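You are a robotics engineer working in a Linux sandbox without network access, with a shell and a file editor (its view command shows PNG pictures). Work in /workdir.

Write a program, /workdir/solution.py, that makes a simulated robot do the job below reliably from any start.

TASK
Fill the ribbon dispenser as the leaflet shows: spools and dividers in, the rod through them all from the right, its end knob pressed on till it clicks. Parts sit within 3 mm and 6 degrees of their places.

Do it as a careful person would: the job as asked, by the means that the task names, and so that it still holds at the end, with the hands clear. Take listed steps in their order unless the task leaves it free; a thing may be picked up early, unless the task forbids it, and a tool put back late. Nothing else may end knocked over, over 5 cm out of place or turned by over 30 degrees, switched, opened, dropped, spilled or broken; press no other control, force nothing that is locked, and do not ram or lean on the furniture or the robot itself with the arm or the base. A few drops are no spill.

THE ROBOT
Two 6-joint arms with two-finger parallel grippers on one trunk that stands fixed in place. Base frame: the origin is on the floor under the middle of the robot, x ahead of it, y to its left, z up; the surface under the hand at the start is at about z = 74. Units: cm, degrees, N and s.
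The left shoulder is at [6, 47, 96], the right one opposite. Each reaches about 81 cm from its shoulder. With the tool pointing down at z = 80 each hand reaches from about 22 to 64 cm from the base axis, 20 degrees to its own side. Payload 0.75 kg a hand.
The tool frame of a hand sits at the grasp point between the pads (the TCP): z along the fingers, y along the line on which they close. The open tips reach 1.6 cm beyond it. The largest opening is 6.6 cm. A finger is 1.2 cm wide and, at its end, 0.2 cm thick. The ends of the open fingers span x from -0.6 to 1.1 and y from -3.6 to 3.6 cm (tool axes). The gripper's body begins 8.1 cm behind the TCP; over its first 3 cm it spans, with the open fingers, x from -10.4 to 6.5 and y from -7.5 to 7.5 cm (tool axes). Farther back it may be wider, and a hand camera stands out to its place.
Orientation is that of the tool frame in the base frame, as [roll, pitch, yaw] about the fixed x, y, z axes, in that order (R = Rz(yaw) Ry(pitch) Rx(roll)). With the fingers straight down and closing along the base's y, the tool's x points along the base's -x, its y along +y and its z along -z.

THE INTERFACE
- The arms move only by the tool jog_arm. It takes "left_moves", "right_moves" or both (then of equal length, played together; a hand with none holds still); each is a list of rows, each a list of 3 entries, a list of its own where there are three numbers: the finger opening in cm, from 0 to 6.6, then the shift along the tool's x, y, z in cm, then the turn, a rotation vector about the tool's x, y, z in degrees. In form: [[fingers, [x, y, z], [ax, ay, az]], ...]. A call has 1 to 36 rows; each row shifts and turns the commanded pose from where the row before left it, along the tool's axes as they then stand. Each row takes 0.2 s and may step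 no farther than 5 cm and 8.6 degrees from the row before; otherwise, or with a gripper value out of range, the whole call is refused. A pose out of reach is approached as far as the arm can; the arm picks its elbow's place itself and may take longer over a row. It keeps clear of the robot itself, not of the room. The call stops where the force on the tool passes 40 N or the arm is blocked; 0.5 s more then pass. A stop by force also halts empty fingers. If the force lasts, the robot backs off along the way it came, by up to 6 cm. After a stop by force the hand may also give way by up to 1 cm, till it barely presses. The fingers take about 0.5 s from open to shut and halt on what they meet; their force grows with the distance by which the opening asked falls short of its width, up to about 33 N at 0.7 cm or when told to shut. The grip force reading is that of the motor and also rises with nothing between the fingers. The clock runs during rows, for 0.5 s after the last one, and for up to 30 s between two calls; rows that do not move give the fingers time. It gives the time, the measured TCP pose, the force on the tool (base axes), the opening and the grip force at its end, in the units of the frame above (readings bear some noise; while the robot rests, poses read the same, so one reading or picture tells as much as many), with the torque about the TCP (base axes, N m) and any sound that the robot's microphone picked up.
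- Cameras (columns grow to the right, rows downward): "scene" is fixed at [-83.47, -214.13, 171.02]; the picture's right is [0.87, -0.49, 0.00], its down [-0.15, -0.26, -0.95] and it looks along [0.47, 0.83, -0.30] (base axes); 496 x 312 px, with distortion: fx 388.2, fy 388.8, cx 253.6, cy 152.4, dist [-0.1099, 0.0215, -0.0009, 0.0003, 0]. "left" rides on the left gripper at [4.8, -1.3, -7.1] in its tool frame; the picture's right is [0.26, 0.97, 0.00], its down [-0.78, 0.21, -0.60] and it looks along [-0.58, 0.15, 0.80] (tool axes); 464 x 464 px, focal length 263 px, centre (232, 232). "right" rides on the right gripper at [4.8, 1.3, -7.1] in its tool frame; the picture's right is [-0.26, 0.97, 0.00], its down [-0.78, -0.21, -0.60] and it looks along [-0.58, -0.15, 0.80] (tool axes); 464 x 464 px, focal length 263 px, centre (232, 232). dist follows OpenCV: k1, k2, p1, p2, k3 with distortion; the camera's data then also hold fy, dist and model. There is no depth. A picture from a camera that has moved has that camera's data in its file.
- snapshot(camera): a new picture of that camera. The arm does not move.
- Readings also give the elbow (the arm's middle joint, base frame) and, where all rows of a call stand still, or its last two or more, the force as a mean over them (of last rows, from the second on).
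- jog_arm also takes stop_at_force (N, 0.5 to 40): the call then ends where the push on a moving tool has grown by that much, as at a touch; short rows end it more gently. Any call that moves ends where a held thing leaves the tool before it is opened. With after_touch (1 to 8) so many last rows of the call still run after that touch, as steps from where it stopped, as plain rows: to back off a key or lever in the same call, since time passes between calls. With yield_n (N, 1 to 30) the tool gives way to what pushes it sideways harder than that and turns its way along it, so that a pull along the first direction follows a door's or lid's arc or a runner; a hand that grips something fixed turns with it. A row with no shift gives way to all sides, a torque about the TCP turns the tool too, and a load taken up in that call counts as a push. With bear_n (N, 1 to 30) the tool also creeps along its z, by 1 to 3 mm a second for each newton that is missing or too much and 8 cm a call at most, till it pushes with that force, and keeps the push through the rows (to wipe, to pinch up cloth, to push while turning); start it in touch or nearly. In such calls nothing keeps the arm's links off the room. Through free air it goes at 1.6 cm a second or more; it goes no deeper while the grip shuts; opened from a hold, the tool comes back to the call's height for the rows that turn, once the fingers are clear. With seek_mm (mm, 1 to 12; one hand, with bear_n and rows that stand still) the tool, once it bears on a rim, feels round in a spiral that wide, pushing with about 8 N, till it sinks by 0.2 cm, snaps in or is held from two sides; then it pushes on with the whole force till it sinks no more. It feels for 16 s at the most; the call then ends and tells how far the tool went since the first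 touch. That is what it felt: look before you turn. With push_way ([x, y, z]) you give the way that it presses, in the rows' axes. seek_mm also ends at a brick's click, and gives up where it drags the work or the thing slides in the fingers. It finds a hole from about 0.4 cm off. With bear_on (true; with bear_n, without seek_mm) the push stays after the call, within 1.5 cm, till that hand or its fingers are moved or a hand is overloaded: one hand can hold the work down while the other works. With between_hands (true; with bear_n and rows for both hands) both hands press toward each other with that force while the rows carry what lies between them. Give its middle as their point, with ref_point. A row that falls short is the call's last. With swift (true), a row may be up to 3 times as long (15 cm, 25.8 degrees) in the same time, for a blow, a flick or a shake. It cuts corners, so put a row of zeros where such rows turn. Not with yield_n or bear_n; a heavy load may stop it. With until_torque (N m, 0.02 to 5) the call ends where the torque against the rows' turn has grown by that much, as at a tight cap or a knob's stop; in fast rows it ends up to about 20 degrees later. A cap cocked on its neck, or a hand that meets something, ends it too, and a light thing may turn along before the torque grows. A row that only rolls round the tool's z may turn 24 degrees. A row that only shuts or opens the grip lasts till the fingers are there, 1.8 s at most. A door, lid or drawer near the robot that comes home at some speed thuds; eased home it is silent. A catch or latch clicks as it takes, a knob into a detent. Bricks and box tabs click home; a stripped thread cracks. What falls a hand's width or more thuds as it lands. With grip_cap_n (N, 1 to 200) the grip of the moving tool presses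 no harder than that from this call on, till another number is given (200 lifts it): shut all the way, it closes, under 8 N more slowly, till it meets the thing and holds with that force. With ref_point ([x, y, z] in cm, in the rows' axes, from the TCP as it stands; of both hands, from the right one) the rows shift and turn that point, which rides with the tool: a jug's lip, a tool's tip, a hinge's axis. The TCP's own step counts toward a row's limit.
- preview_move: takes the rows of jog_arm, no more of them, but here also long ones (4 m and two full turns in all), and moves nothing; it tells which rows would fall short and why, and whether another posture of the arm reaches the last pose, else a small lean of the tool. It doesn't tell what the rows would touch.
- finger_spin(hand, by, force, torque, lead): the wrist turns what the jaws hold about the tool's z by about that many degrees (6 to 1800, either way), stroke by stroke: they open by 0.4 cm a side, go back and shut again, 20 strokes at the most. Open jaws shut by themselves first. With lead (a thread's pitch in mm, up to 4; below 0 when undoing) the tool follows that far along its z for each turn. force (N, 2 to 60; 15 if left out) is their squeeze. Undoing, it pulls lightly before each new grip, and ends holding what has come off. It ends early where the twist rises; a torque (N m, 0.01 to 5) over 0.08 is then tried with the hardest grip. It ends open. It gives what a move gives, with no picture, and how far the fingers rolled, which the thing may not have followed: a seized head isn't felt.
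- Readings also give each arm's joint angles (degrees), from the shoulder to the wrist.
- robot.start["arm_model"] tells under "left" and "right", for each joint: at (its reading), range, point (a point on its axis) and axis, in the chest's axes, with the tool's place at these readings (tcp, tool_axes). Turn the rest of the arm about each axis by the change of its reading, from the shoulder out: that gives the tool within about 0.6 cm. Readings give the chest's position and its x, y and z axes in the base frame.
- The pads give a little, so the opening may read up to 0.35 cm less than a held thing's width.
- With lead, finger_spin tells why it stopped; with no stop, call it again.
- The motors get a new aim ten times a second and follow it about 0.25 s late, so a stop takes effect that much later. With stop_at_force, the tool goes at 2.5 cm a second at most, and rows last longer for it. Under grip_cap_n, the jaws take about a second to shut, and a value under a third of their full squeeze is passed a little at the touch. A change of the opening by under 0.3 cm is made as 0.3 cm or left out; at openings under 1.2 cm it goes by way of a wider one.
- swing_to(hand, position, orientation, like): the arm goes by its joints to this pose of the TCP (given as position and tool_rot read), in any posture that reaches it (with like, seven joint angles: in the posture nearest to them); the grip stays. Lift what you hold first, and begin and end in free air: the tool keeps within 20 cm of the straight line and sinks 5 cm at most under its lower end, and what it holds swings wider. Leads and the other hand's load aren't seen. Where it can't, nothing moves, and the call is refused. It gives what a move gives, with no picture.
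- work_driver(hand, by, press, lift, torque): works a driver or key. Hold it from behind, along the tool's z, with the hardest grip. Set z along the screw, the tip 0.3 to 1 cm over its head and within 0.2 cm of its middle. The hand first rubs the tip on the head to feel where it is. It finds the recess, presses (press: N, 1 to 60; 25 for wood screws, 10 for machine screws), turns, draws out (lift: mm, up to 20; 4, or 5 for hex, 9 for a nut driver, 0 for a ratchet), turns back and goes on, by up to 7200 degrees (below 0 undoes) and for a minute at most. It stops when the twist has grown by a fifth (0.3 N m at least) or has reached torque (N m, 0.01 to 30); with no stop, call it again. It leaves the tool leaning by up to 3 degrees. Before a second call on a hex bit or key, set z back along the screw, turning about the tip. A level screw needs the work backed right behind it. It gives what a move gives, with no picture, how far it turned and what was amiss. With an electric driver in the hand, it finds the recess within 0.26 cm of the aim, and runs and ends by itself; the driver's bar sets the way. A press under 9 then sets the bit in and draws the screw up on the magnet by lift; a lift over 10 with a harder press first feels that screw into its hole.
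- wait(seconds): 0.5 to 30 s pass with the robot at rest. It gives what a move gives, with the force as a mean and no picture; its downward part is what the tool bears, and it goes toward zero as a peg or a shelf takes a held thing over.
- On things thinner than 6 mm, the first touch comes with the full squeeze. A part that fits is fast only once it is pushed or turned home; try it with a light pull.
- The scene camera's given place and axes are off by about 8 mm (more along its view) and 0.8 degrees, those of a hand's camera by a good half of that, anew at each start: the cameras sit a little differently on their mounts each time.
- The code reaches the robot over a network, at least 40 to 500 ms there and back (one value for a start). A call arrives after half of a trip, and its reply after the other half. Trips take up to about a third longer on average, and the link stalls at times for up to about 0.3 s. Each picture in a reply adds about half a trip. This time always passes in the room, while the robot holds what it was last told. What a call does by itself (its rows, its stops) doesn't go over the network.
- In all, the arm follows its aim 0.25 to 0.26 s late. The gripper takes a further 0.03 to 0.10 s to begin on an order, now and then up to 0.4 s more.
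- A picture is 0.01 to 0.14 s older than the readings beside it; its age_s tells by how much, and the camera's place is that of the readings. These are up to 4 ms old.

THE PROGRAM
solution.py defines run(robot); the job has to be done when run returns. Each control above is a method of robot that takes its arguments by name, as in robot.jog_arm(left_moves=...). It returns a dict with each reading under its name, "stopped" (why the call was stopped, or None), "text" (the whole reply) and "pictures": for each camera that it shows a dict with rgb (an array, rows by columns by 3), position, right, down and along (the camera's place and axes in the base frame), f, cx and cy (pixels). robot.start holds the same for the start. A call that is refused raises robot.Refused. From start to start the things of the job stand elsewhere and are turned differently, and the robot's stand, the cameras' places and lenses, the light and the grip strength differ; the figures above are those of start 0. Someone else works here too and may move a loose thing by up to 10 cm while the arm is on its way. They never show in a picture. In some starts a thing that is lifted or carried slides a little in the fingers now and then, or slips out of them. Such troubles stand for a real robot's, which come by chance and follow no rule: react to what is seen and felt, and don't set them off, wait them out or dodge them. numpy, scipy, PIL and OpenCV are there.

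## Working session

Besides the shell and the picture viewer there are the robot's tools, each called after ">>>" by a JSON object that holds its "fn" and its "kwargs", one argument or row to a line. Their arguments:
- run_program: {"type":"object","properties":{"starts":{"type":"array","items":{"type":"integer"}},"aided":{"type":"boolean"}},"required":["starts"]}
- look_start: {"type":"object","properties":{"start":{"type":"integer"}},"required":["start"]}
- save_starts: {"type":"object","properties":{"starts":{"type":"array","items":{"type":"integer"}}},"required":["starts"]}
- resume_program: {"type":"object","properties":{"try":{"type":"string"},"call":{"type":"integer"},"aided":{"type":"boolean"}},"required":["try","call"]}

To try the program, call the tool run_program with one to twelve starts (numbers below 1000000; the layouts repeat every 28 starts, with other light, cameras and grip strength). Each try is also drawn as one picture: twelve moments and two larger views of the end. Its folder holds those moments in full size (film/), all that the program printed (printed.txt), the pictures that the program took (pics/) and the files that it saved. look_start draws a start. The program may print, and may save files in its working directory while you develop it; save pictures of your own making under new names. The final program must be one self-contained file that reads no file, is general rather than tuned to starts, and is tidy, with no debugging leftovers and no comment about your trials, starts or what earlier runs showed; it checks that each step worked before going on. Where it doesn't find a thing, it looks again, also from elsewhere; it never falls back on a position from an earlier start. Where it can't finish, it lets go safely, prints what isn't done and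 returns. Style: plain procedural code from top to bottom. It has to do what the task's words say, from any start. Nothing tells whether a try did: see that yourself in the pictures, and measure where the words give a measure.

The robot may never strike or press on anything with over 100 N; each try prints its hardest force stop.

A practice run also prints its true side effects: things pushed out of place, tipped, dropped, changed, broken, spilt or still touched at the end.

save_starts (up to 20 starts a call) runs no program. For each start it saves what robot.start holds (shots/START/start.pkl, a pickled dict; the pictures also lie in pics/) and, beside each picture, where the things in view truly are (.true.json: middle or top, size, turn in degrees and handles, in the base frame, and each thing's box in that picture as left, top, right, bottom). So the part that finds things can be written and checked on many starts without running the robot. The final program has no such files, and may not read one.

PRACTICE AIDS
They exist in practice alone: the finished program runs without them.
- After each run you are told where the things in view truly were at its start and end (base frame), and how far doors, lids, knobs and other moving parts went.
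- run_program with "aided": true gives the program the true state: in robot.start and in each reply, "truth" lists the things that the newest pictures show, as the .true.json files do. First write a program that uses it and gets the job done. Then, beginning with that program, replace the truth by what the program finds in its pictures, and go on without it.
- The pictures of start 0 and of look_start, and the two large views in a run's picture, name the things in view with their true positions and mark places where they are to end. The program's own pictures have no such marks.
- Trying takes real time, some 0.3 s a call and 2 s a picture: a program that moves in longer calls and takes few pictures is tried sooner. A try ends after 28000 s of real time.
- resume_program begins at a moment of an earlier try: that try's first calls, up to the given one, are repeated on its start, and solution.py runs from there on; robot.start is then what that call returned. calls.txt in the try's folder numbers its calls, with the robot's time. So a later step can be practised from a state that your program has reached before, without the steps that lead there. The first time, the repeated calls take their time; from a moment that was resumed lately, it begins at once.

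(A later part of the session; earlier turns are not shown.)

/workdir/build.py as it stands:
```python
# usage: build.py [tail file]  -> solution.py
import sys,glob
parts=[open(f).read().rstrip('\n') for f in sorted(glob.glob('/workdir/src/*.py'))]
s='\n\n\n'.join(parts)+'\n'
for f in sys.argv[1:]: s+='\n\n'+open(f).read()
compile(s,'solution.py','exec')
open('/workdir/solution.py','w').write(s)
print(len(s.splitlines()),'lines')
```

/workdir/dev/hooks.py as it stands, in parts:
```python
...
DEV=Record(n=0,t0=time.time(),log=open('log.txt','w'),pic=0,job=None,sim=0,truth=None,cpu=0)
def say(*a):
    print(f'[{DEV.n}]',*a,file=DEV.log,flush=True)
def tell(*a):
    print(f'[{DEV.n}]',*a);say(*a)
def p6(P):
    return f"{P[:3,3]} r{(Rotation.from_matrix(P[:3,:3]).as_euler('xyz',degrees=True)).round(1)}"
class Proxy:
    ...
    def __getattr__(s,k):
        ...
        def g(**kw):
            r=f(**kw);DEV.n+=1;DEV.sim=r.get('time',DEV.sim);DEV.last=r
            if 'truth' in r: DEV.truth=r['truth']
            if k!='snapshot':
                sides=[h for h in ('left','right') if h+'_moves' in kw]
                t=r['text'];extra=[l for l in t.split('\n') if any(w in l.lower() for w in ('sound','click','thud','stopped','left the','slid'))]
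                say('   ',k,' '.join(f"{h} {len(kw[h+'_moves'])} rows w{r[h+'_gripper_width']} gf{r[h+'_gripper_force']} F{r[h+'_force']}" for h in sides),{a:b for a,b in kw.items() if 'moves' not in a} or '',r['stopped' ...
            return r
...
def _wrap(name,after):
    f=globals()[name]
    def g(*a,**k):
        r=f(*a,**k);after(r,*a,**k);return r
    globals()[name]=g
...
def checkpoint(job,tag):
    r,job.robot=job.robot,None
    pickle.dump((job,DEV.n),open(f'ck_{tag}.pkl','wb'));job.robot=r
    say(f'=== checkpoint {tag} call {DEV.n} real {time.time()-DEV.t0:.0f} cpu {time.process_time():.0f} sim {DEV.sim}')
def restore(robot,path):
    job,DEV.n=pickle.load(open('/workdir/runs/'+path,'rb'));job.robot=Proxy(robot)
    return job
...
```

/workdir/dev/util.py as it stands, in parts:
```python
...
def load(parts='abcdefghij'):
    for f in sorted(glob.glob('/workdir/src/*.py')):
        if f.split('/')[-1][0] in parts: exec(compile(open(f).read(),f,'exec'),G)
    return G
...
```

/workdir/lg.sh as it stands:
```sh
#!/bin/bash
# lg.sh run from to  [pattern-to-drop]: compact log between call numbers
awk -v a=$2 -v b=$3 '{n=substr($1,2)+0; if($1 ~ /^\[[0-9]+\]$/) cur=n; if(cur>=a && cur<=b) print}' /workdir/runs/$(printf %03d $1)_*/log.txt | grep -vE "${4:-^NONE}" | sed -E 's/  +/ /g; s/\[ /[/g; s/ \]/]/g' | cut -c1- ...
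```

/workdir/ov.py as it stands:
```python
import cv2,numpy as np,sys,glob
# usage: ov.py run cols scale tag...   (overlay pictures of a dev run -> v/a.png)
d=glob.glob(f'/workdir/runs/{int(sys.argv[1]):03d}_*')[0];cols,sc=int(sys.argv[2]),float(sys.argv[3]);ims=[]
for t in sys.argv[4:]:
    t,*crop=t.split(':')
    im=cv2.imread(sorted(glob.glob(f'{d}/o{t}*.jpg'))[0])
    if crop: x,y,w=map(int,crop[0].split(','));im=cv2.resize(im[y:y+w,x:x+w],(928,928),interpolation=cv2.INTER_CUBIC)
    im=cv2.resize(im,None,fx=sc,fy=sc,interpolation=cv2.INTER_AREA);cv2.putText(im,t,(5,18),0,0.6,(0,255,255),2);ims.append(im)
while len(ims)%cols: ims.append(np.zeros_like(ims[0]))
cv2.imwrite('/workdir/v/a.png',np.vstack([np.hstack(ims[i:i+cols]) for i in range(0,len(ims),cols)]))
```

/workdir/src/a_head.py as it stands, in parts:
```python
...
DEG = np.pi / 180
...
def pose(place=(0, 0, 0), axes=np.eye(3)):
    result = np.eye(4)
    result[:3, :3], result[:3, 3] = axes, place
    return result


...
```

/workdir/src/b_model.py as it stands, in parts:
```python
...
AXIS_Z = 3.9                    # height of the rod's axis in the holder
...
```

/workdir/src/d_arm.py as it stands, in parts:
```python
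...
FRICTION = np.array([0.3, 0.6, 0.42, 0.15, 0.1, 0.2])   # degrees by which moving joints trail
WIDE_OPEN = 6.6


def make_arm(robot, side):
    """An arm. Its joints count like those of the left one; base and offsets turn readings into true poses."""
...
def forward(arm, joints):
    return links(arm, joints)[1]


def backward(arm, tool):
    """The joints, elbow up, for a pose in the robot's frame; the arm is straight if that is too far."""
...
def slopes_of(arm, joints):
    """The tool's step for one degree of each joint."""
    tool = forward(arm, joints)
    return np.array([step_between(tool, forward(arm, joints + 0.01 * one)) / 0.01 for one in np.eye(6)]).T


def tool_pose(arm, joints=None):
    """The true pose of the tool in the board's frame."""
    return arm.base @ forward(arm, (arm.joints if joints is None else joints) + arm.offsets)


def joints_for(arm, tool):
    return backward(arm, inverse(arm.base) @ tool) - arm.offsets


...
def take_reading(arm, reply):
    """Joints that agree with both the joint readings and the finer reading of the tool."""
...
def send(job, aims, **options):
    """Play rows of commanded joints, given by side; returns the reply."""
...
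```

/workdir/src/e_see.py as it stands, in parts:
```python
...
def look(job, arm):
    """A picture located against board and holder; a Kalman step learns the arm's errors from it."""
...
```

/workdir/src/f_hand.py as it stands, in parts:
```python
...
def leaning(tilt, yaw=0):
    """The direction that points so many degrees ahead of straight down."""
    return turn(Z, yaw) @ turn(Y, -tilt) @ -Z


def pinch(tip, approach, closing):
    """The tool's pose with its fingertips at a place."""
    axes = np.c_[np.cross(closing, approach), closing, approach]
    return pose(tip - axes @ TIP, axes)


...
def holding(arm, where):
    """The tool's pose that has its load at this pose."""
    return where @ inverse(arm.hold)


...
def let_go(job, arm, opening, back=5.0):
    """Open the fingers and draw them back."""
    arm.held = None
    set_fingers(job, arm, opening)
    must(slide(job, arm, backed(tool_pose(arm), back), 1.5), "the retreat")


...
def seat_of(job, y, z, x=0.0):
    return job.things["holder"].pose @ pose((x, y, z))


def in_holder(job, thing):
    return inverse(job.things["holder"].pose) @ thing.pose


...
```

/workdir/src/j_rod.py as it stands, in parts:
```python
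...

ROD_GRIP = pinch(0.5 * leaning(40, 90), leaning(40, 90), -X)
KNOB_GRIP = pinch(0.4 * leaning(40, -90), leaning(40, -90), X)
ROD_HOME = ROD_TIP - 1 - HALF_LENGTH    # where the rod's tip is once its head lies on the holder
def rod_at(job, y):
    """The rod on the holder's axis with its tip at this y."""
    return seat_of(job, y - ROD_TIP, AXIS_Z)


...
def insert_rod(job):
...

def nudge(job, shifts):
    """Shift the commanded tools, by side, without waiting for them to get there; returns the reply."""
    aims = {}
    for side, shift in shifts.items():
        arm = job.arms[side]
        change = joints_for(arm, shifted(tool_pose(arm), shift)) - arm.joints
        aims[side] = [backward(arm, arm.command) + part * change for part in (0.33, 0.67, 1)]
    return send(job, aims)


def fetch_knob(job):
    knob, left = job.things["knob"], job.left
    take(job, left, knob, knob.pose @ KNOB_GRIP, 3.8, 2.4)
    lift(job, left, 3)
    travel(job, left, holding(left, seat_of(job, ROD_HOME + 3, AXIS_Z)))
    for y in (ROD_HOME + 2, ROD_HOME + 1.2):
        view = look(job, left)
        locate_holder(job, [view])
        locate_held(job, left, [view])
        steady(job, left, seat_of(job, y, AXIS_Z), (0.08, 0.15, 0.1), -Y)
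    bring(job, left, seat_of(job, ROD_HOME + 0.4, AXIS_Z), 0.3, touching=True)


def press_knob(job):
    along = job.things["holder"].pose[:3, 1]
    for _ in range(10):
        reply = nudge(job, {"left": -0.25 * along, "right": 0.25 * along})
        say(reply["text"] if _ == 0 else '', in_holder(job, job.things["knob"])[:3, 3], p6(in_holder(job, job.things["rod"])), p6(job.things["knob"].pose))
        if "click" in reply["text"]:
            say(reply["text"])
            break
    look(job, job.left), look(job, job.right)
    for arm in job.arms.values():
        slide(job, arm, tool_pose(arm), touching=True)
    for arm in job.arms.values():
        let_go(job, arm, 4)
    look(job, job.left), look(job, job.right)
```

```bash
cd /workdir && cat > dev/k1.py <<'E'
import sys,pickle
sys.path.insert(0,'/workdir/dev')
from util import *
globals().update(load())
np.set_printoptions(suppress=True,linewidth=200,precision=2)
L=pickle.load(open('runs/007_start0/log.pkl','rb'))
for h in ('left','right'):
    arm=make_arm(Record(start=L[0][2]),h)
    A=[];B=[]
    for tag,cq,r in L[1:]:
        if cq is None or tag=='touch':break
        take_reading(arm,r);T=forward(arm,arm.joints);S=slopes_of(arm,arm.joints)/DEG
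        J=np.r_[T[:3,:3]@S[:3]/100,T[:3,:3]@S[3:]]
        tau=J.T@np.r_[r.get(h+'_mean force',r[h+'_force']),r[h+'_moment']]
        A.append((cq[h]-arm.joints)*DEG);B.append(tau)
    A=np.array(A);B=np.array(B)
    for j in range(6):
        m=slice(0,95)
        k=np.polyfit(A[m,j],B[m,j],1);print(h,j,k,np.corrcoef(A[m,j],B[m,j])[0,1].round(2),A[m,j].std()/DEG,B[m,j].std())
E
python3 dev/k1.py
```

```text
left 0 [-29.17   0.1 ] -0.32 0.2830338185584045 0.4459699846588186
left 1 [-59.76  -0.62] -0.88 0.6127320486797535 0.7236561566001213
left 2 [-91.69   0.27] -0.82 0.37487955346959256 0.7276834545446536
left 3 [-11.74   0.08] -0.22 0.23069326264518308 0.21117458213651588
left 4 [ 3.73 -0.08] 0.03 0.18597479673692363 0.4300802408989892
left 5 [-6.49  0.01] -0.65 0.32728446270067185 0.05672204505324829
right 0 [-13.77   0.01] -0.22 0.31471368084332363 0.347762008943068
right 1 [-49.76   0.06] -0.76 0.5375590990753074 0.6143179733869718
right 2 [-91.85  -0.42] -0.8 0.42455241666779436 0.8482412148002667
right 3 [-29.53   0.45] -0.5 0.24543201396563322 0.2517998863574463
right 4 [-15.81  -0.11] -0.12 0.19992286550372146 0.45145523813032784
right 5 [-4.34 -0.05] -0.4 0.24013475427251776 0.0454513917149874
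```

```bash
cd /workdir && cat >> dev/hooks.py <<'E'
DEV.data=[]
def _sd(r,job,aims,**k):
    if getattr(DEV,'keep',False):
        DEV.data.append({h:(backward(a,a.command),a.joints.copy(),np.array(r.get(h+'_mean force',r[h+'_force'])),np.array(r[h+'_moment']),a.shoulder) for h,a in job.arms.items()})
        pickle.dump(DEV.data,open('data.pkl','wb'))
_wrap('send',_sd)
E
cat > dev/res.py <<'E'
def run(robot):
    job=restore(robot,'013_start3/ck_knob.pkl');DEV.keep=True
    try:
        along = job.things["holder"].pose[:3, 1]
        for n in range(9):
            nudge(job, {"left": -0.22 * along-0.07*X, "right": 0.22 * along-0.12*X+0.06*Z})
            say(p6(job.things['knob'].pose),p6(job.things['rod'].pose))
        for d in (X,-X,-X,X,Z,-Z,-Z,Z):
            nudge(job, {"left": 0.4*d,"right":-0.4*d*[1,1,-1]})
            say(p6(job.things['knob'].pose),p6(job.things['rod'].pose))
        for n in range(9):
            nudge(job, {"left": 0.22 * along+0.07*X, "right": -0.22 * along+0.12*X-0.06*Z})
    except Exception:
        tell(traceback.format_exc()[-900:])
E
python3 build.py dev/hooks.py dev/res.py
```

```text
1607 lines
```

>>> {"fn": "resume_program", "kwargs": {
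  "try": "013_start3",
  "call": 386
}}

```text
start 3: the program ran to its end; ended at 843 s after 26 calls; force stops 0; side effects: ribbon holder is still touched; ribbon rod is still touched; ribbon knob is still touched; picture: runs/014_start3/film.png
truly, at the start (base frame, cm): red satin spool middle [44.2, 32.8, 77.6], turned -90.0 degrees; yellow satin spool middle [32.6, 37.0, 77.4], turned -72.0 degrees; green satin spool middle [49.0, 28.8, 77.4], turned -91.0 degrees; blue satin spool middle [51.6, 42.8, 76.5], turned 24.0 degrees; purple satin spool middle [37.9, 32.0, 77.4], turned -166.0 degrees; spool divider middle [45.5, -6.2, 78.8], turned -90.0 degrees; spool divider middle [45.5, -10.7, 78.8], turned -90.0 degrees; spool divider middle [45.5, -15.2, 78.8], turned -90.0 degrees; spool divider middle [45.5, -19.7, 78.8], turned -90.0 degrees; spool rod middle [27.6, -12.8, 76.9], turned -180.0 degrees; end knob middle [29.7, 24.3, 76.3], turned -90.0 degrees; ribbon holder middle [36.7, 8.8, 78.1], turned -90.0 degrees; ribbon dispenser board middle [36.7, 8.8, 75.5], turned -90.0 degrees; leaflet middle [72.4, 15.6, 87.3], turned -91.0 degrees
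truly, at the end (base frame, cm): red satin spool middle [37.1, 15.5, 78.8], turned -90.0 degrees; yellow satin spool middle [37.1, 12.4, 78.8], turned -90.0 degrees; green satin spool middle [37.1, 9.0, 78.8], turned -90.0 degrees; blue satin spool middle [37.1, 6.0, 78.8], turned -90.0 degrees; purple satin spool middle [37.1, 3.0, 78.8], turned 90.0 degrees; spool divider middle [37.2, 14.1, 80.0], turned 90.0 degrees; spool divider middle [37.2, 10.8, 80.0], turned 90.0 degrees; spool divider middle [37.2, 7.7, 80.0], turned 90.0 degrees; spool divider middle [37.1, 4.5, 80.0], turned 90.0 degrees; spool rod middle [37.1, 8.8, 78.7], turned -178.0 degrees; ribbon holder middle [37.1, 9.3, 78.1], turned -90.0 degrees; ribbon dispenser board middle [37.1, 9.2, 75.5], turned -90.0 degrees; leaflet middle [72.4, 15.6, 87.3], turned -91.0 degrees
```

```bash
cd /workdir && W=170 ./lg.sh 14 386 404 | head -40; cat > dev/k2.py <<'E'
import sys,pickle,glob
sys.path.insert(0,'/workdir/dev')
from util import *
globals().update(load())
np.set_printoptions(suppress=True,linewidth=200,precision=2)
D=pickle.load(open(glob.glob(f'runs/{int(sys.argv[1]):03d}_*/data.pkl')[0],'rb'))
for h in ('left','right'):
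    A=[];B=[]
    for d in D:
        cq,q,F,M,sh=d[h];arm=Record(shoulder=sh)
        T=forward(arm,q);S=slopes_of(arm,q)/DEG
        J=np.r_[T[:3,:3]@S[:3]/100,T[:3,:3]@S[3:]]
        A.append(cq-q);B.append(-J.T@np.r_[F,M])
    A=np.array(A);B=np.array(B)
    print(np.c_[A,B][::2])
    for j in range(6):
        k=np.polyfit(B[:,j],A[:,j],1);print(h,j,k,'kp',57.3/k[0],np.corrcoef(A[:,j],B[:,j])[0,1].round(2))
E
python3 dev/k2.py 14
```

```text
[387] jog_arm left 3 rows w2.3 gf24.9 F[-2.1, 2.9, 1.9] right 3 rows w2.23 gf25.0 F[-5.0, -7.5, 6.3] 
[387] [0.16 10.43 3.79] r[-0.1 -0. -0.] [0.11 -9.67 3.81] r[-0.3 -0. -0.1]
[388] jog_arm left 3 rows w2.3 gf24.5 F[-2.6, 4.3, 2.1] right 3 rows w2.23 gf25.2 F[-3.8, -10.3, 7.1] 
[388] [0.17 10.34 3.77] r[-0.1 0.1 0.3] [0.11 -9.67 3.81] r[-0.4 0. -0.2]
[389] jog_arm left 3 rows w2.3 gf25.0 F[-5.0, 8.1, 5.4] right 3 rows w2.23 gf24.6 F[-6.0, -12.3, 7.5] 
[389] [0.18 10.31 3.74] r[-0.1 0.3 0.6] [0.12 -9.67 3.81] r[-0.6 -0. -0.2]
[390] jog_arm left 3 rows w2.3 gf24.9 F[-3.9, 7.9, 6.6] right 3 rows w2.23 gf25.0 F[-6.3, -14.9, 7.5] 
[390] [0.18 10.28 3.67] r[-0. 0.4 0.7] [0.13 -9.67 3.82] r[-0.7 -0. -0.3]
[391] jog_arm left 3 rows w2.3 gf24.4 F[-6.1, 9.9, 5.5] right 3 rows w2.26 gf25.0 F[-9.1, -15.9, 8.4] 
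[391] [0.18 10.21 3.64] r[0.1 0.4 0.9] [0.14 -9.67 3.81] r[-0.8 0.1 -0.5]
[392] jog_arm left 3 rows w2.3 gf24.5 F[-3.4, 8.5, 6.9] right 3 rows w2.26 gf24.8 F[-6.3, -16.3, 6.3] 
[392] [0.15 9.89 3.68] r[-0. 0.3 0.9] [0.15 -9.6 3.8] r[-1. 0.1 -0.6]
[393] jog_arm left 3 rows w2.3 gf25.2 F[-3.3, 10.5, 6.9] right 3 rows w2.26 gf25.5 F[-8.0, -17.8, 7.4] 
[393] [0.19 9.88 3.68] r[0. 0.3 1.2] [0.16 -9.59 3.8] r[-1.1 0.1 -0.7]
[394] jog_arm left 3 rows w2.3 gf25.1 F[-2.2, 11.1, 8.5] right 3 rows w2.26 gf24.8 F[-8.9, -20.8, 10.3] 
[394] [0.22 9.86 3.68] r[0. 0.3 1.3] [0.18 -9.59 3.8] r[-1.3 0.1 -0.8]
[395] jog_arm left 3 rows w2.3 gf25.3 F[-5.2, 14.6, 11.1] right 3 rows w2.26 gf25.7 F[-10.3, -24.2, 11.5] 
[395] [0.26 9.86 3.67] r[0.1 0.3 1.5] [0.18 -9.55 3.8] r[-1.5 0.2 -0.9]
[396] jog_arm left 3 rows w2.3 gf25.0 F[-8.6, 16.0, 11.1] right 3 rows w2.26 gf24.8 F[-4.7, -21.1, 9.9] 
[396] [0.3 9.83 3.67] r[0.2 0.3 1.5] [0.21 -9.53 3.8] r[-1.5 0.1 -1.]
[397] jog_arm left 3 rows w2.3 gf25.4 F[-3.7, 14.6, 10.5] right 3 rows w2.26 gf25.2 F[-6.5, -21.2, 8.3] 
[397] [0.32 9.81 3.67] r[0.2 0.1 1.5] [0.23 -9.53 3.8] r[-1.5 0. -1.]
[398] jog_arm left 3 rows w2.3 gf25.4 F[-1.5, 13.3, 11.7] right 3 rows w2.26 gf24.9 F[-11.0, -26.8, 10.0] 
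[398] [0.31 9.79 3.65] r[-0.1 0.2 2.] [0.23 -9.52 3.8] r[-1.6 0.2 -1.]
[399] jog_arm left 3 rows w2.3 gf24.7 F[-4.1, 12.7, 9.0] right 3 rows w2.26 gf24.5 F[-7.4, -22.2, 10.9] 
[399] [0.3 9.79 3.64] r[-0. 0.2 2.] [0.26 -9.53 3.79] r[-1.6 0.1 -0.9]
[400] jog_arm left 3 rows w2.3 gf25.2 F[-0.3, 7.8, 5.2] right 3 rows w2.26 gf25.1 F[-5.7, -18.6, 8.1] 
[400] [0.28 9.79 3.65] r[0.1 0.4 2.1] [0.25 -9.52 3.79] r[-1.7 0.1 -0.9]
[401] jog_arm left 3 rows w2.3 gf24.4 F[-2.0, 12.0, 8.3] right 3 rows w2.26 gf25.3 F[-5.0, -22.2, 9.2] 
[401] [0.28 9.79 3.65] r[0.1 0.2 1.8] [0.27 -9.52 3.8] r[-1.7 0.1 -0.9]
[402] jog_arm left 3 rows w2.3 gf24.5 F[-6.3, 14.7, 13.6] right 3 rows w2.26 gf25.1 F[-7.0, -23.8, 13.9] 
[402] [0.33 9.73 3.53] r[-0.2 0.1 1.9] [0.31 -9.45 3.8] r[-1.4 -0.1 -0.7]
[403] jog_arm left 3 rows w2.3 gf25.0 F[-1.1, 10.5, 6.9] right 3 rows w2.26 gf25.2 F[-7.7, -23.0, 11.4] 
[403] [0.34 9.72 3.52] r[-0. 0.3 2.] [0.32 -9.43 3.8] r[-1.3 -0. -0.9]
[404] jog_arm left 3 rows w2.3 gf25.0 F[-0.6, 8.2, 6.2] right 3 rows w2.26 gf25.1 F[-4.6, -19.2, 8.6] 
[[ 0.58  0.28  0.29  1.    0.17 -0.16  0.24  0.27 -0.83  0.34 -0.26  0.09]
 [ 1.15  0.22  0.24  1.15  0.03 -0.47  1.09  0.86 -2.05  0.71 -0.51  0.06]
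 [ 1.65  0.18  0.14  1.35  0.05 -0.43  1.35  0.62 -2.74  0.89 -0.51  0.06]
 [ 1.88  0.21  0.16  1.3   0.06 -0.42  2.28  1.43 -1.64  0.71 -0.05  0.04]
 [ 2.56  0.29 -0.02  1.36  0.   -0.13  3.02  2.54 -2.15  0.9  -0.29  0.06]
 [ 2.49  0.26  0.13  1.52  0.1  -0.26  3.43  2.47 -1.78  0.82 -0.02  0.03]
 [ 2.45  0.27 -0.17  0.55  0.3   0.17  2.8   2.16 -1.72  0.74 -0.01  0.1 ]
 [ 2.42  0.3  -0.1   0.95  0.29 -0.02  3.13  2.09 -1.12  0.59  0.21  0.03]
 [ 2.39 -0.02  0.02  0.47  0.32  0.17  2.97  1.88 -0.72  0.44  0.36  0.05]
 [ 1.62 -0.06  0.21  0.41  0.6  -0.12  2.54  1.65  0.27  0.06  0.54 -0.03]
 [ 0.9  -0.12  0.43  0.48  0.67 -0.39  1.19  0.59  0.01  0.02  0.32 -0.06]
 [ 0.34 -0.18  0.63  0.52  0.5  -0.69  0.48  0.38  0.04 -0.01  0.12 -0.02]
 [-0.   -0.26  0.8   0.62  0.28 -0.95  0.34  0.74  1.14 -0.38  0.22 -0.08]]
left 0 [0.78 0.09] kp 73.25167669092168 0.96
left 1 [ 0.13 -0.1 ] kp 448.9299977657998 0.45
left 2 [0.23 0.44] kp 245.5647576527226 0.78
left 3 [0.69 0.56] kp 82.48414953194141 0.68
left 4 [0.46 0.27] kp 124.57386938550285 0.72
left 5 [ 4.43 -0.38] kp 12.922212828350865 0.57
[[-0.43  0.6  -0.34 -0.43 -0.65 -0.08  0.18  1.96 -1.26 -0.31 -1.1  -0.11]
 [-0.94  0.69 -0.68 -0.64 -0.76 -0.32 -0.67  1.92 -2.42 -0.63 -1.45 -0.18]
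 [-1.47  0.76 -0.98 -0.8  -0.93 -0.38 -0.35  1.62 -3.85 -0.87 -2.07 -0.18]
 [-1.9   0.76 -1.16 -1.14 -0.95 -0.4  -1.3   0.95 -4.42 -1.11 -2.01 -0.26]
 [-2.37  0.78 -1.33 -1.58 -1.13 -0.23 -2.19  2.16 -5.4  -1.37 -2.51 -0.26]
 [-2.33  0.78 -1.32 -1.66 -0.92 -0.09 -3.09  1.05 -4.83 -1.39 -1.74 -0.23]
 [-2.39  0.68 -1.04 -2.24 -1.23  0.38 -2.92  2.28 -4.47 -1.33 -1.98 -0.27]
 [-2.36  0.69 -1.04 -2.36 -1.15  0.51 -3.98  1.57 -4.47 -1.51 -1.56 -0.32]
 [-2.4   0.59 -1.03 -1.47 -1.04 -0.41 -2.98  2.59 -4.43 -1.38 -1.97 -0.36]
 [-1.81  0.53 -0.6  -1.98 -0.88  0.48 -3.71  0.81 -3.07 -1.12 -0.69 -0.15]
 [-1.27  0.45 -0.29 -1.72 -0.64  0.46 -1.93  0.76 -2.19 -0.8  -0.65 -0.16]
 [-0.72  0.37 -0.01 -1.28 -0.36  0.39 -1.34  0.61 -1.2  -0.51 -0.34 -0.14]
 [-0.23  0.27  0.26 -0.76 -0.19  0.29 -1.14  1.    0.65 -0.17  0.27 -0.14]]
right 0 [ 0.56 -0.42] kp 102.9821175300508 0.8
right 1 [0.15 0.39] kp 394.45172957089665 0.47
right 2 [0.3  0.24] kp 189.29102395714273 0.96
right 3 [ 1.   -0.45] kp 57.0181766529204 0.73
right 4 [ 0.35 -0.36] kp 164.43415972441827 0.8
right 5 [0.86 0.27] kp 66.86577240605645 0.18
```

```bash
cd /workdir && grep -ciE "sound|click" runs/014_start3/log.txt; grep -n "^\[392\]" runs/014_start3/log.txt; tail -3 runs/014_start3/log.txt; cat runs/014_start3/printed.txt; ls runs/014_start3/film; python3 - <<'E'
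import json
for c in ('scene','left','right'):
    for t in json.load(open(f'/workdir/shots/3/pics/000_{c}.true.json'))['things']:
        if t['name'] in ('spool rod','end knob','ribbon holder'): print(t)
E
```

```text
0
11:[392]     jog_arm left 3 rows w2.3 gf24.5 F[-3.4, 8.5, 6.9] right 3 rows w2.26 gf24.8 F[-6.3, -16.3, 6.3]   
12:[392] [0.15 9.89 3.68] r[-0.   0.3  0.9] [ 0.15 -9.6   3.8 ] r[-1.   0.1 -0.6]
[410]     jog_arm left 3 rows w2.3 gf25.1 F[2.5, -1.1, 0.2] right 3 rows w2.26 gf25.0 F[-0.9, -5.3, 2.4]   
[411]     jog_arm left 3 rows w2.3 gf25.1 F[2.1, -1.1, 0.9] right 3 rows w2.26 gf24.6 F[2.1, -1.2, 1.9]   
[412]     jog_arm left 3 rows w2.3 gf26.0 F[0.4, -1.6, -0.1] right 3 rows w2.26 gf25.2 F[0.1, -1.9, 2.2]   
00_698s.png
01_698s.png
02_735s.png
03_735s.png
04_735s.png
05_775s.png
06_775s.png
07_816s.png
08_816s.png
09_816s.png
10_843s.png
11_843s.png
{'name': 'spool rod', 'centre': [27.6, -12.8, 76.9], 'size': [2.4, 2.4, 20.8], 'yaw': -180.0, 'tilt': 90, 'foot_top_z': [75.6, 78.3], 'box': [193, 199, 236, 274]}
{'name': 'end knob', 'centre': [29.7, 24.3, 76.3], 'size': [2.4, 2.4, 2.0], 'yaw': -90.0, 'tilt': 90, 'foot_top_z': [75.1, 77.5], 'box': [173, 144, 184, 155]}
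{'name': 'ribbon holder', 'centre': [36.7, 8.8, 78.1], 'size': [17.4, 8.0, 6.5], 'yaw': -90.0, 'tilt': 0, 'foot_top_z': [74.9, 81.4], 'box': [197, 136, 254, 195]}
{'name': 'spool rod', 'centre': [27.6, -12.8, 76.9], 'size': [2.4, 2.4, 20.8], 'yaw': -180.0, 'tilt': 90, 'foot_top_z': [75.6, 78.3]}
{'name': 'end knob', 'centre': [29.7, 24.3, 76.3], 'size': [2.4, 2.4, 2.0], 'yaw': -90.0, 'tilt': 90, 'foot_top_z': [75.1, 77.5]}
{'name': 'ribbon holder', 'centre': [36.7, 8.8, 78.1], 'size': [17.4, 8.0, 6.5], 'yaw': -90.0, 'tilt': 0, 'foot_top_z': [74.9, 81.4], 'box': [0, 0, 74, 42]}
{'name': 'spool rod', 'centre': [27.6, -12.8, 76.9], 'size': [2.4, 2.4, 20.8], 'yaw': -180.0, 'tilt': 90, 'foot_top_z': [75.6, 78.3], 'box': [0, 14, 197, 103]}
{'name': 'end knob', 'centre': [29.7, 24.3, 76.3], 'size': [2.4, 2.4, 2.0], 'yaw': -90.0, 'tilt': 90, 'foot_top_z': [75.1, 77.5]}
{'name': 'ribbon holder', 'centre': [36.7, 8.8, 78.1], 'size': [17.4, 8.0, 6.5], 'yaw': -90.0, 'tilt': 0, 'foot_top_z': [74.9, 81.4], 'box': [241, 20, 464, 163]}
```

View /workdir/runs/014_start3/film.png

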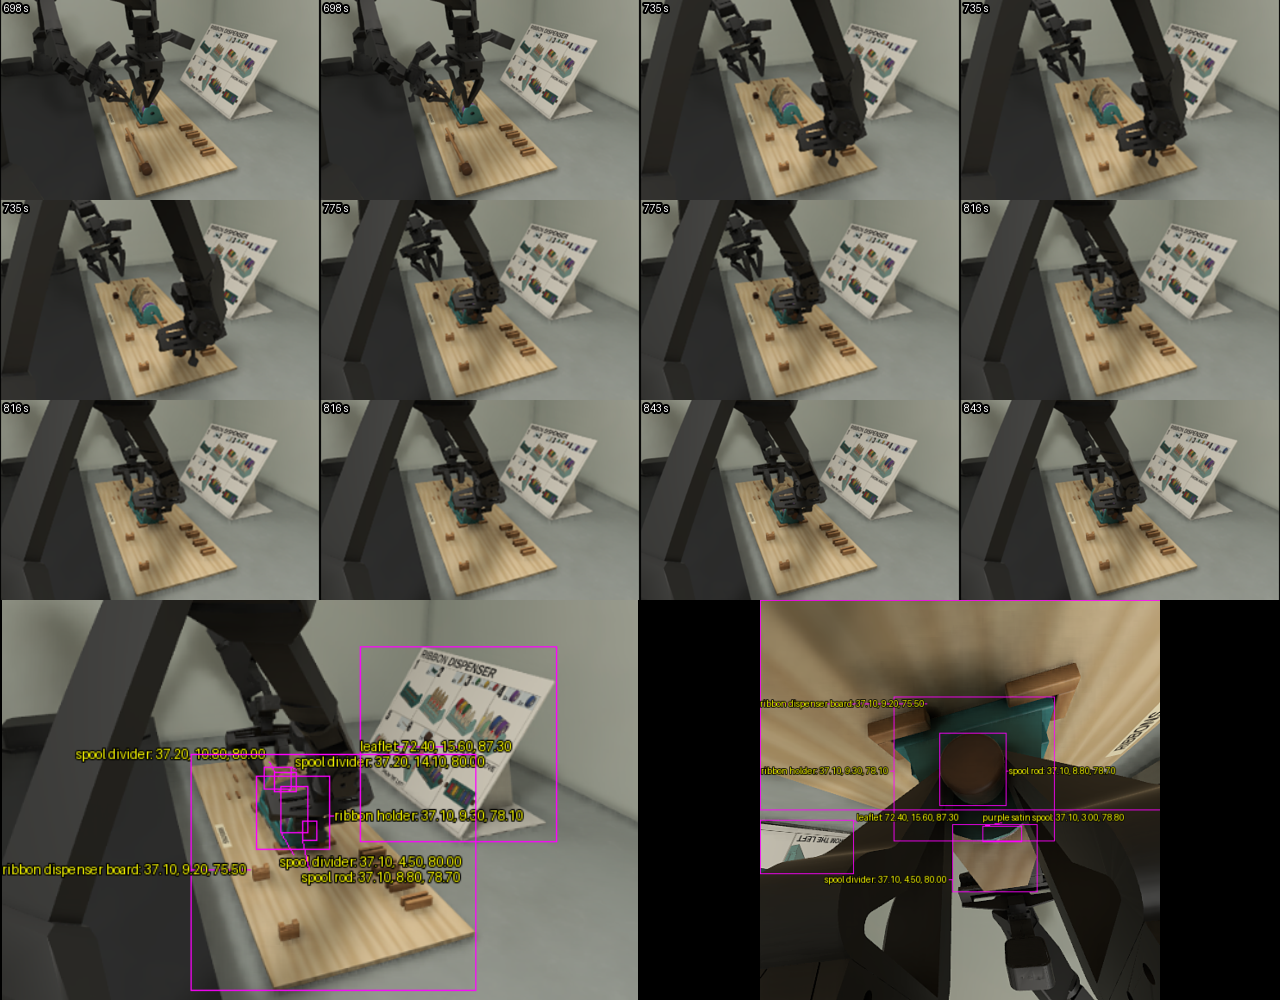

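```bash
cd /workdir && python3 - <<'E'
import re
s=open('src/j_rod.py').read()
s=s.replace("ROD_GRIP = pinch(0.5 * leaning(40, 90), leaning(40, 90), -X)","ROD_GRIP = pinch((0, -0.2, -0.4), leaning(40, 90), -X)")
s=s.replace("KNOB_GRIP = pinch(0.4 * leaning(40, -90), leaning(40, -90), X)","KNOB_GRIP = pinch((0, 0.2, -0.35), leaning(40, -90), X)")
a=s.index("def nudge(");b=s.index("def fetch_knob(")
s=s[:a]+'''def press(job, pushes):
    """Have each tool, given as (arm, pose, force), push from that pose with that force; returns the reply."""
    aims = {}
    for arm, tool, force in pushes:
        torques = slopes_of(arm, arm.joints)[:3].T @ (force @ tool[:3, :3]) / DEG / 100
        lead = COMPLIANCE * torques
        aim = joints_for(arm, tool) - arm.lag[:, 0] + lead + arm.lag[:, 1] * (lead / 0.5).clip(-1, 1)
        aims[arm.side] = list(np.linspace(backward(arm, arm.command), aim, 6)[1:])
    return send(job, aims)


'''+s[b:]
a=s.index("def press_knob(")
s=s[:a]+'''def press_knob(job):
    left, right, knob = job.left, job.right, job.things["knob"]
    along = job.things["holder"].pose[:3, 1]
    behind = holding(right, rod_at(job, ROD_HOME))
    for force in (6, 12, 16, 20, 24, 28, 30, 30):
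        front = holding(left, seat_of(job, in_holder(job, knob)[1, 3], AXIS_Z))
        reply = press(job, [(left, front, -force * along), (right, behind, force * along)])
        say(force, p6(in_holder(job, job.things["rod"])), p6(in_holder(job, knob)))
        if "click" in reply["text"]:
            say(reply["text"])
            break
    press(job, [(arm, tool_pose(arm), 0 * along) for arm in (left, right)])
    look(job, job.left), look(job, job.right)
    for arm in job.arms.values():
        let_go(job, arm, 4)
    look(job, job.left), look(job, job.right)
'''
open('src/j_rod.py','w').write(s)
s=open('src/d_arm.py').read()
s=s.replace("WIDE_OPEN = 6.6\n","COMPLIANCE = np.array([0.65, 0.22, 0.27, 0.9, 0.45, 1.5])   # degrees per N m\nWIDE_OPEN = 6.6\n",1)
open('src/d_arm.py','w').write(s)
E
cat > dev/res.py <<'E'
def run(robot):
    job=restore(robot,'012_start3/ck_purple.pkl')
    try:
        insert_rod(job);checkpoint(job,'rod')
        fetch_knob(job);checkpoint(job,'knob');DEV.keep=True
        press_knob(job)
    except Exception:
        tell(traceback.format_exc()[-900:])
E
python3 build.py dev/hooks.py dev/res.py
```

```text
1605 lines
```

>>> {"fn": "resume_program", "kwargs": {
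  "try": "012_start3",
  "call": 331
}}

```text
start 3: the program ran to its end; ended at 826 s after 66 calls; force stops 0; side effects: none; picture: runs/015_start3/film.png
truly, at the start (base frame, cm): red satin spool middle [44.2, 32.8, 77.6], turned -90.0 degrees; yellow satin spool middle [32.6, 37.0, 77.4], turned -72.0 degrees; green satin spool middle [49.0, 28.8, 77.4], turned -91.0 degrees; blue satin spool middle [51.6, 42.8, 76.5], turned 24.0 degrees; purple satin spool middle [37.9, 32.0, 77.4], turned -166.0 degrees; spool divider middle [45.5, -6.2, 78.8], turned -90.0 degrees; spool divider middle [45.5, -10.7, 78.8], turned -90.0 degrees; spool divider middle [45.5, -15.2, 78.8], turned -90.0 degrees; spool divider middle [45.5, -19.7, 78.8], turned -90.0 degrees; spool rod middle [27.6, -12.8, 76.9], turned -180.0 degrees; end knob middle [29.7, 24.3, 76.3], turned -90.0 degrees; ribbon holder middle [36.7, 8.8, 78.1], turned -90.0 degrees; ribbon dispenser board middle [36.7, 8.8, 75.5], turned -90.0 degrees; leaflet middle [72.4, 15.6, 87.3], turned -91.0 degrees
truly, at the end (base frame, cm): red satin spool middle [36.9, 15.3, 78.8], turned -90.0 degrees; purple satin spool middle [36.8, 2.7, 78.8], turned 90.0 degrees; spool divider middle [36.9, 13.8, 80.0], turned 90.0 degrees; spool divider middle [36.9, 10.6, 80.0], turned 90.0 degrees; spool divider middle [36.9, 7.4, 80.0], turned 90.0 degrees; spool divider middle [36.9, 4.2, 80.0], turned 90.0 degrees; spool rod middle [36.9, 8.7, 78.7], turned 180.0 degrees; end knob middle [36.9, 18.8, 78.7], turned 0.0 degrees; ribbon holder middle [36.9, 9.0, 78.1], turned -90.0 degrees; ribbon dispenser board middle [36.8, 8.9, 75.5], turned -90.0 degrees; leaflet middle [72.4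, 15.6, 87.3], turned -91.0 degrees
```

```bash
cd /workdir && W=250 ./lg.sh 15 364 420 "locate holder|move left|move right" | grep -v "^left_\|^right_\|chest"; python3 dev/k2.py 15
```

```text
[364] look 364l share 0.69 sup 303 step [-0.03 0.02 0.01] [-0.03 -0.01 0.08] off [0.15 0.08 -0.27 -1.45 -0.17 1.19] tool [-10.38 -5.94 17.18] r[-179.9 25.6 135.1]
[365] look 365r share 0.70 sup 136 step [0. 0.02 0.02] [-0.01 0.03 -0.01] off [0.25 -0.06 0.52 -1.04 -0.45 0.64] tool [0.03 -10.34 4.86] r[-179.7 39.5 -90.3]
[365] locate rod True share 0.68 sup 17 step [-0. -0. -0.01] [0.01 -0.26 0.02] -> [0.04 -9.55 3.88] r[0.2 -0.3 -0.3]
[365] === checkpoint rod call 365 real 35 cpu 9 sim 765.8
[366] jog_arm left 2 rows w3.79 gf0.1 F[0.3, 0.6, -1.7] 
[367] jog_arm left 19 rows w3.79 gf0.0 F[2.7, -1.8, -2.5] 
[368] look 368l share 0.74 sup 266 step [-0.02 0.07 0.01] [-0.09 -0.01 0.04] off [0.15 0.11 -0.24 -1.48 -0.19 1.2] tool [-6.38 19.93 7.41] r[177.9 39.9 89.4]
[368] locate knob True share 0.66 sup 61 step [-0.01 0.03 -0.01] [0.62 0.01 -0.17] -> [-7.01 15.53 1.35] r[0.6 0. -0.2]
[369] jog_arm left 7 rows w3.79 gf0.0 F[-1.0, 1.3, 0.8] 
[370] jog_arm left 2 rows w3.79 gf0.0 F[-0.2, -0.8, -3.6] 
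[371] look 371l share 0.73 sup 191 step [0.02 0.03 0.] [-0.03 0.03 -0.03] off [0.16 0.1 -0.23 -1.48 -0.18 1.2] tool [-6.98 18.1 4.31] r[-180. 39. 89.7]
[371] locate knob True share 0.68 sup 67 step [0.01 -0.03 -0.] [0.58 0.04 0.8] -> [-7.01 15.5 1.34] r[1.2 0.1 0.6]
[372] jog_arm left 6 rows w3.79 gf0.1 F[-3.0, 0.8, 2.6] 
[373] jog_arm left 2 rows w2.33 gf24.9 F[-0.3, 0.7, 1.8] 
[374] jog_arm left 6 rows w2.33 gf24.7 F[1.0, -1.0, -3.8] 
[375] jog_arm left 7 rows w2.33 gf24.5 F[-3.9, 1.0, 0.8] 
[376] look 376l share 0.76 sup 111 step [0.01 -0.01 -0.01] [0.01 0.05 -0.] off [0.16 0.1 -0.24 -1.48 -0.17 1.19] tool [0.02 14.16 4.76] r[-179.7 39.5 90.3]
[376] locate knob True share 0.70 sup 38 step [-0.38 0.02 -0.14] [-0.11 0.89 -0.21] -> [0.04 12.99 4.01] r[1.2 0.5 0.3]
[377] jog_arm left 2 rows w2.33 gf24.6 F[-2.1, 2.3, 2.5] 
[378] look 378l share 0.76 sup 120 step [0.01 0.02 -0.01] [-0.03 0.05 0.02] off [0.17 0.11 -0.24 -1.48 -0.17 1.2] tool [0.22 13.43 4.5] r[179.7 40.8 89.3]
[378] locate knob True share 0.84 sup 46 step [-0.01 -0.01 0.03] [-0.05 -0.52 0.01] -> [0.22 12.22 3.76] r[-0.7 -0. -0.2]
[379] jog_arm left 2 rows w2.33 gf25.3 F[-0.7, 0.3, -2.8] 
[380] jog_arm left 6 rows w2.33 gf25.1 F[-2.6, 1.6, 0.4] 
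[380] === checkpoint knob call 380 real 55 cpu 13 sim 797.3
[381] jog_arm left 5 rows w2.33 gf24.6 F[1.0, 1.8, -1.6] right 5 rows w2.26 gf25.2 F[-2.1, -9.3, -1.8] 
[381] 6 [-0.02 -9.57 3.9] r[-0. -0.5 0.1] [-0.16 9.92 3.96] r[-0.5 -0.1 -0.4]
[382] jog_arm left 5 rows w2.33 gf25.1 F[-3.5, 12.0, 0.5] right 5 rows w2.26 gf24.7 F[-0.8, -13.2, -1.3] 
[382] 12 [0. -9.55 3.93] r[-0.1 -0.3 -0.1] [0.01 9.9 3.92] r[0.1 -0. -0.1]
[383] jog_arm left 5 rows w2.33 gf24.5 F[0.3, 15.1, -1.5] right 5 rows w2.26 gf24.5 F[-2.7, -18.5, -1.6] 
[383] 16 [-0.01 -9.57 4.03] r[-0. -0.1 0.2] [0.07 9.85 3.95] r[0. -0.3 -0.3]
[384] jog_arm left 5 rows w2.33 gf24.7 F[-1.3, 17.3, -2.7] right 5 rows w2.26 gf24.9 F[-0.9, -19.6, -1.4] 
[384] 20 [0. -9.47 4.06] r[-0. -0.3 0.1] [0.07 9.76 4.01] r[-0.1 -0.3 -0.2]
[385] jog_arm left 5 rows w2.33 gf24.9 F[-1.1, 19.9, -3.7] right 5 rows w2.26 gf24.9 F[2.0, -18.3, -3.0] 
[385] 24 [-0.01 -9.26 4.19] r[0.4 -0.4 -0.1] [-0.03 9.52 4.06] r[-0.1 -0.2 -0.2]
[386] jog_arm left 5 rows w2.33 gf25.1 F[-3.9, 24.9, -0.1] right 5 rows w2.26 gf25.1 F[0.7, -24.9, -1.5] 
[386] 28 [-0.09 -9.15 4.27] r[0.5 -0.5 0.2] [-0.07 8.89 4.27] r[-0.5 -0.5 -0.5]
[387] jog_arm left 5 rows w2.33 gf24.9 F[-6.2, 29.3, 1.2] right 5 rows w2.26 gf25.0 F[-1.6, -27.5, -3.0] 
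[387] 30 [-0.09 -9.17 4.27] r[0.4 -0.4 0.] [-0.03 8.86 4.23] r[-0.3 -0.5 -0.4]
[388] jog_arm left 5 rows w2.33 gf25.0 F[-5.5, 32.1, 1.7] right 5 rows w2.26 gf24.3 F[-0.7, -27.4, -2.0] 
[388] 30 [-0.04 -9.16 4.28] r[0.4 -0.7 0.3] [0.02 8.86 4.23] r[-0.3 -0.6 -0.3]
[389] jog_arm left 5 rows w2.33 gf24.6 F[-0.9, 0.1, -1.0] right 5 rows w2.26 gf25.5 F[-0.7, -0.6, -0.5] 
[390] look 390l share 0.71 sup 120 step [0.07 0.02 0.02] [0.01 0.05 -0.] off [0.18 0.09 -0.24 -1.47 -0.15 1.2] tool [0.17 10.16 4.94] r[178.9 40.4 88.7]
[391] look 391r share 0.59 sup 114 step [-0.08 0.02 0.04] [-0.01 -0.01 -0.01] off [0.28 -0.06 0.54 -1.04 -0.44 0.65] tool [0.05 -9.85 5.21] r[-179.1 39.6 -89.6]
[392] jog_arm left 2 rows w4.03 gf0.1 F[-0.3, 0.2, 1.4] 
[393] jog_arm left 7 rows w4.03 gf0.2 F[3.6, -1.8, -2.9] 
[394] jog_arm right 2 rows w4.06 gf0.0 F[0.2, -0.8, -0.2] 
[395] jog_arm right 7 rows w4.06 gf0.0 F[2.6, 4.4, -2.7] 
[396] look 396l share 0.79 sup 244 step [0.06 0.02 0.01] [0.07 0.11 0.05] off [0.18 0.07 -0.24 -1.45 -0.15 1.2] tool [0.08 13.49 8.67] r[178.9 40.2 88.4]
[397] look 397r share 0.73 sup 224 step [-0.03 0. 0.05] [0.03 -0.01 0.04] off [0.28 -0.07 0.56 -1.03 -0.44 0.66] tool [0.16 -13. 8.94] r[-178.7 40. -89.4]
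[[ 0.73 -0.59  0.32  0.6   0.5  -0.45  0.8  -0.63 -0.29  0.2   0.48  0.02]
 [ 3.43 -0.7  -0.42  2.35  1.17 -0.82  4.64 -1.64 -2.8   1.34  1.6   0.1 ]
 [ 4.8  -0.91 -0.78  2.68  1.45 -1.07  5.9  -3.   -4.59  1.78  2.07  0.01]
 [ 6.37 -0.79 -1.53  2.81  1.57 -0.26  7.34 -2.64 -7.31  2.58  1.69 -0.04]
 [-0.11 -0.16  0.57  0.94  0.4  -1.07 -0.11 -0.49 -0.52 -0.04 -0.12 -0.1 ]
 [-0.5  -0.94  0.91  0.78  0.41 -0.6   0.36 -0.56  0.94 -0.19  0.73  0.02]
 [-0.46 -0.87  0.82  0.79  0.4  -0.58  0.1  -0.69  0.3  -0.03  0.46  0.04]]
left 0 [ 0.84 -0.25] kp 68.45532468261258 0.99
left 1 [ 0.14 -0.5 ] kp 407.6655647032347 0.55
left 2 [0.29 0.62] kp 196.38685883073978 0.99
left 3 [0.8  0.97] kp 71.7318674106793 0.95
left 4 [0.59 0.33] kp 97.81584934870496 0.91
left 5 [-0.66 -0.76] kp -87.1245280751625 -0.12
[[-1.29 -0.32 -0.8  -0.68  0.04 -0.1  -1.85 -2.43 -3.64 -0.94 -0.37 -0.03]
 [-3.45 -0.85 -1.29 -1.93 -0.56  0.57 -4.41 -3.45 -6.13 -1.64 -0.46 -0.02]
 [-4.79 -1.13 -1.72 -1.87 -0.06  0.3  -6.41 -3.81 -5.52 -1.8   0.41 -0.08]
 [-5.89 -1.25 -2.1  -2.39 -0.08  0.48 -7.78 -5.17 -8.71 -2.3  -0.13  0.1 ]
 [ 0.02  0.03 -0.06 -0.15 -0.37  0.15  0.17 -0.28 -0.35 -0.07 -0.11 -0.06]
 [ 0.04  0.01 -0.07 -0.38 -0.27  0.31  0.09 -0.64 -0.74 -0.15 -0.22 -0.01]
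 [ 0.33 -0.92  0.48  0.69 -0.21 -0.67  0.21 -0.74  0.94  0.16  0.57 -0.04]]
right 0 [0.73 0.01] kp 78.26826273768836 1.0
right 1 [0.27 0.01] kp 213.14392861340568 0.87
right 2 [0.27 0.1 ] kp 213.31717419381854 0.99
right 3 [1.1  0.09] kp 52.08442222101381 0.96
right 4 [ 0.2  -0.19] kp 284.58847795658505 0.34
right 5 [0.46 0.13] kp 124.27126425129616 0.05
```

```bash
cd /workdir && grep -ilE "sound|thud|click" runs/*/log.txt runs/*/printed.txt runs/*/calls.txt; grep -hiE "sound|thud|click" runs/*/log.txt | head; python3 ov.py 15 3 0.55 378l 390l 391r 396l 397r
```

```text
(no output)
```

View /workdir/v/a.png

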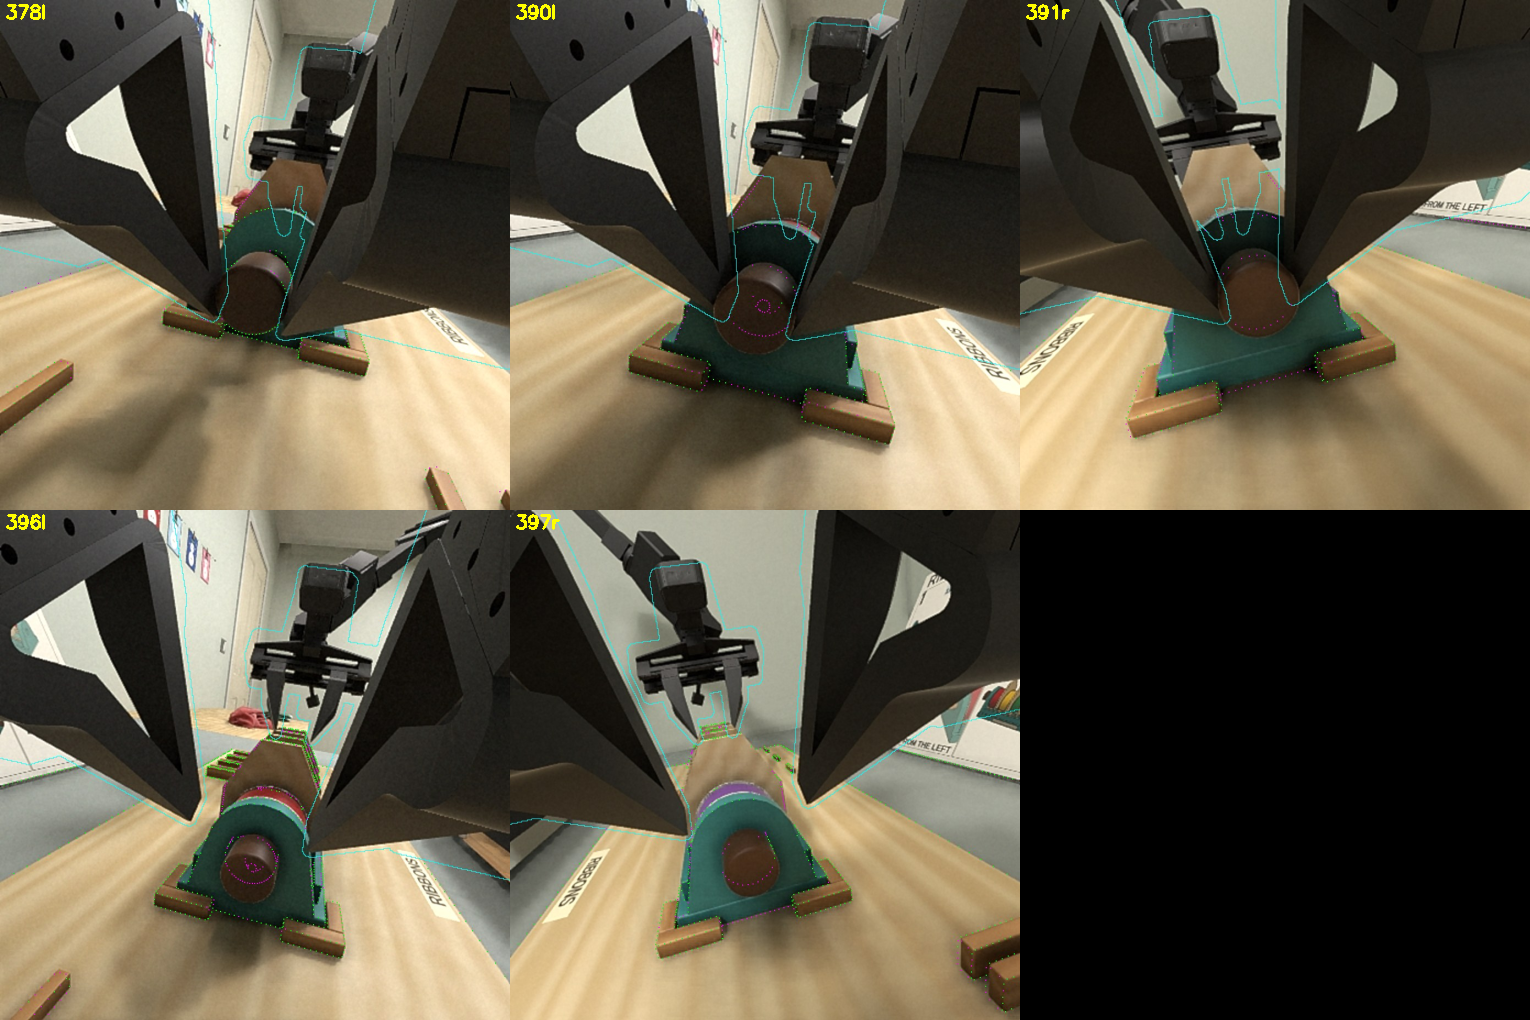

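```bash
cd /workdir && python3 - <<'E'
s=open('dev/hooks.py').read()
s=s.replace("extra=[l for l in t.split('\\n') if any(w in l.lower() for w in ('sound','click','thud','stopped','left the','slid'))]","extra=[l for l in t.split('\\n') if l.strip() and not l.startswith(('time:','left_','right_','chest ','left joints allow','right joints allow'))]+[q for q in r if q not in ('stopped','text','time','pictures','truth') and not q.startswith(('left_','right_','chest ','left joints','right joints'))]")
open('dev/hooks.py','w').write(s)
E
cat > dev/res.py <<'E'
def run(robot):
    job=restore(robot,'015_start3/ck_knob.pkl')
    try:
        left, right, knob = job.left, job.right, job.things["knob"]
        along = job.things["holder"].pose[:3, 1]
        behind = holding(right, rod_at(job, ROD_HOME))
        for force in (3,6,9, 12, 15,0,-3,-6,-9,-12,-15):
            front = holding(left, seat_of(job, in_holder(job, knob)[1, 3], AXIS_Z))
            reply = press(job, [(left, front, -force * along), (right, behind, force * along)])
            say(force, p6(in_holder(job, job.things["rod"])), p6(in_holder(job, knob)))
            if in_holder(job, knob)[1, 3]>11.2: break
    except Exception:
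        tell(traceback.format_exc()[-900:])
E
python3 build.py dev/hooks.py dev/res.py
```

```text
1610 lines
```

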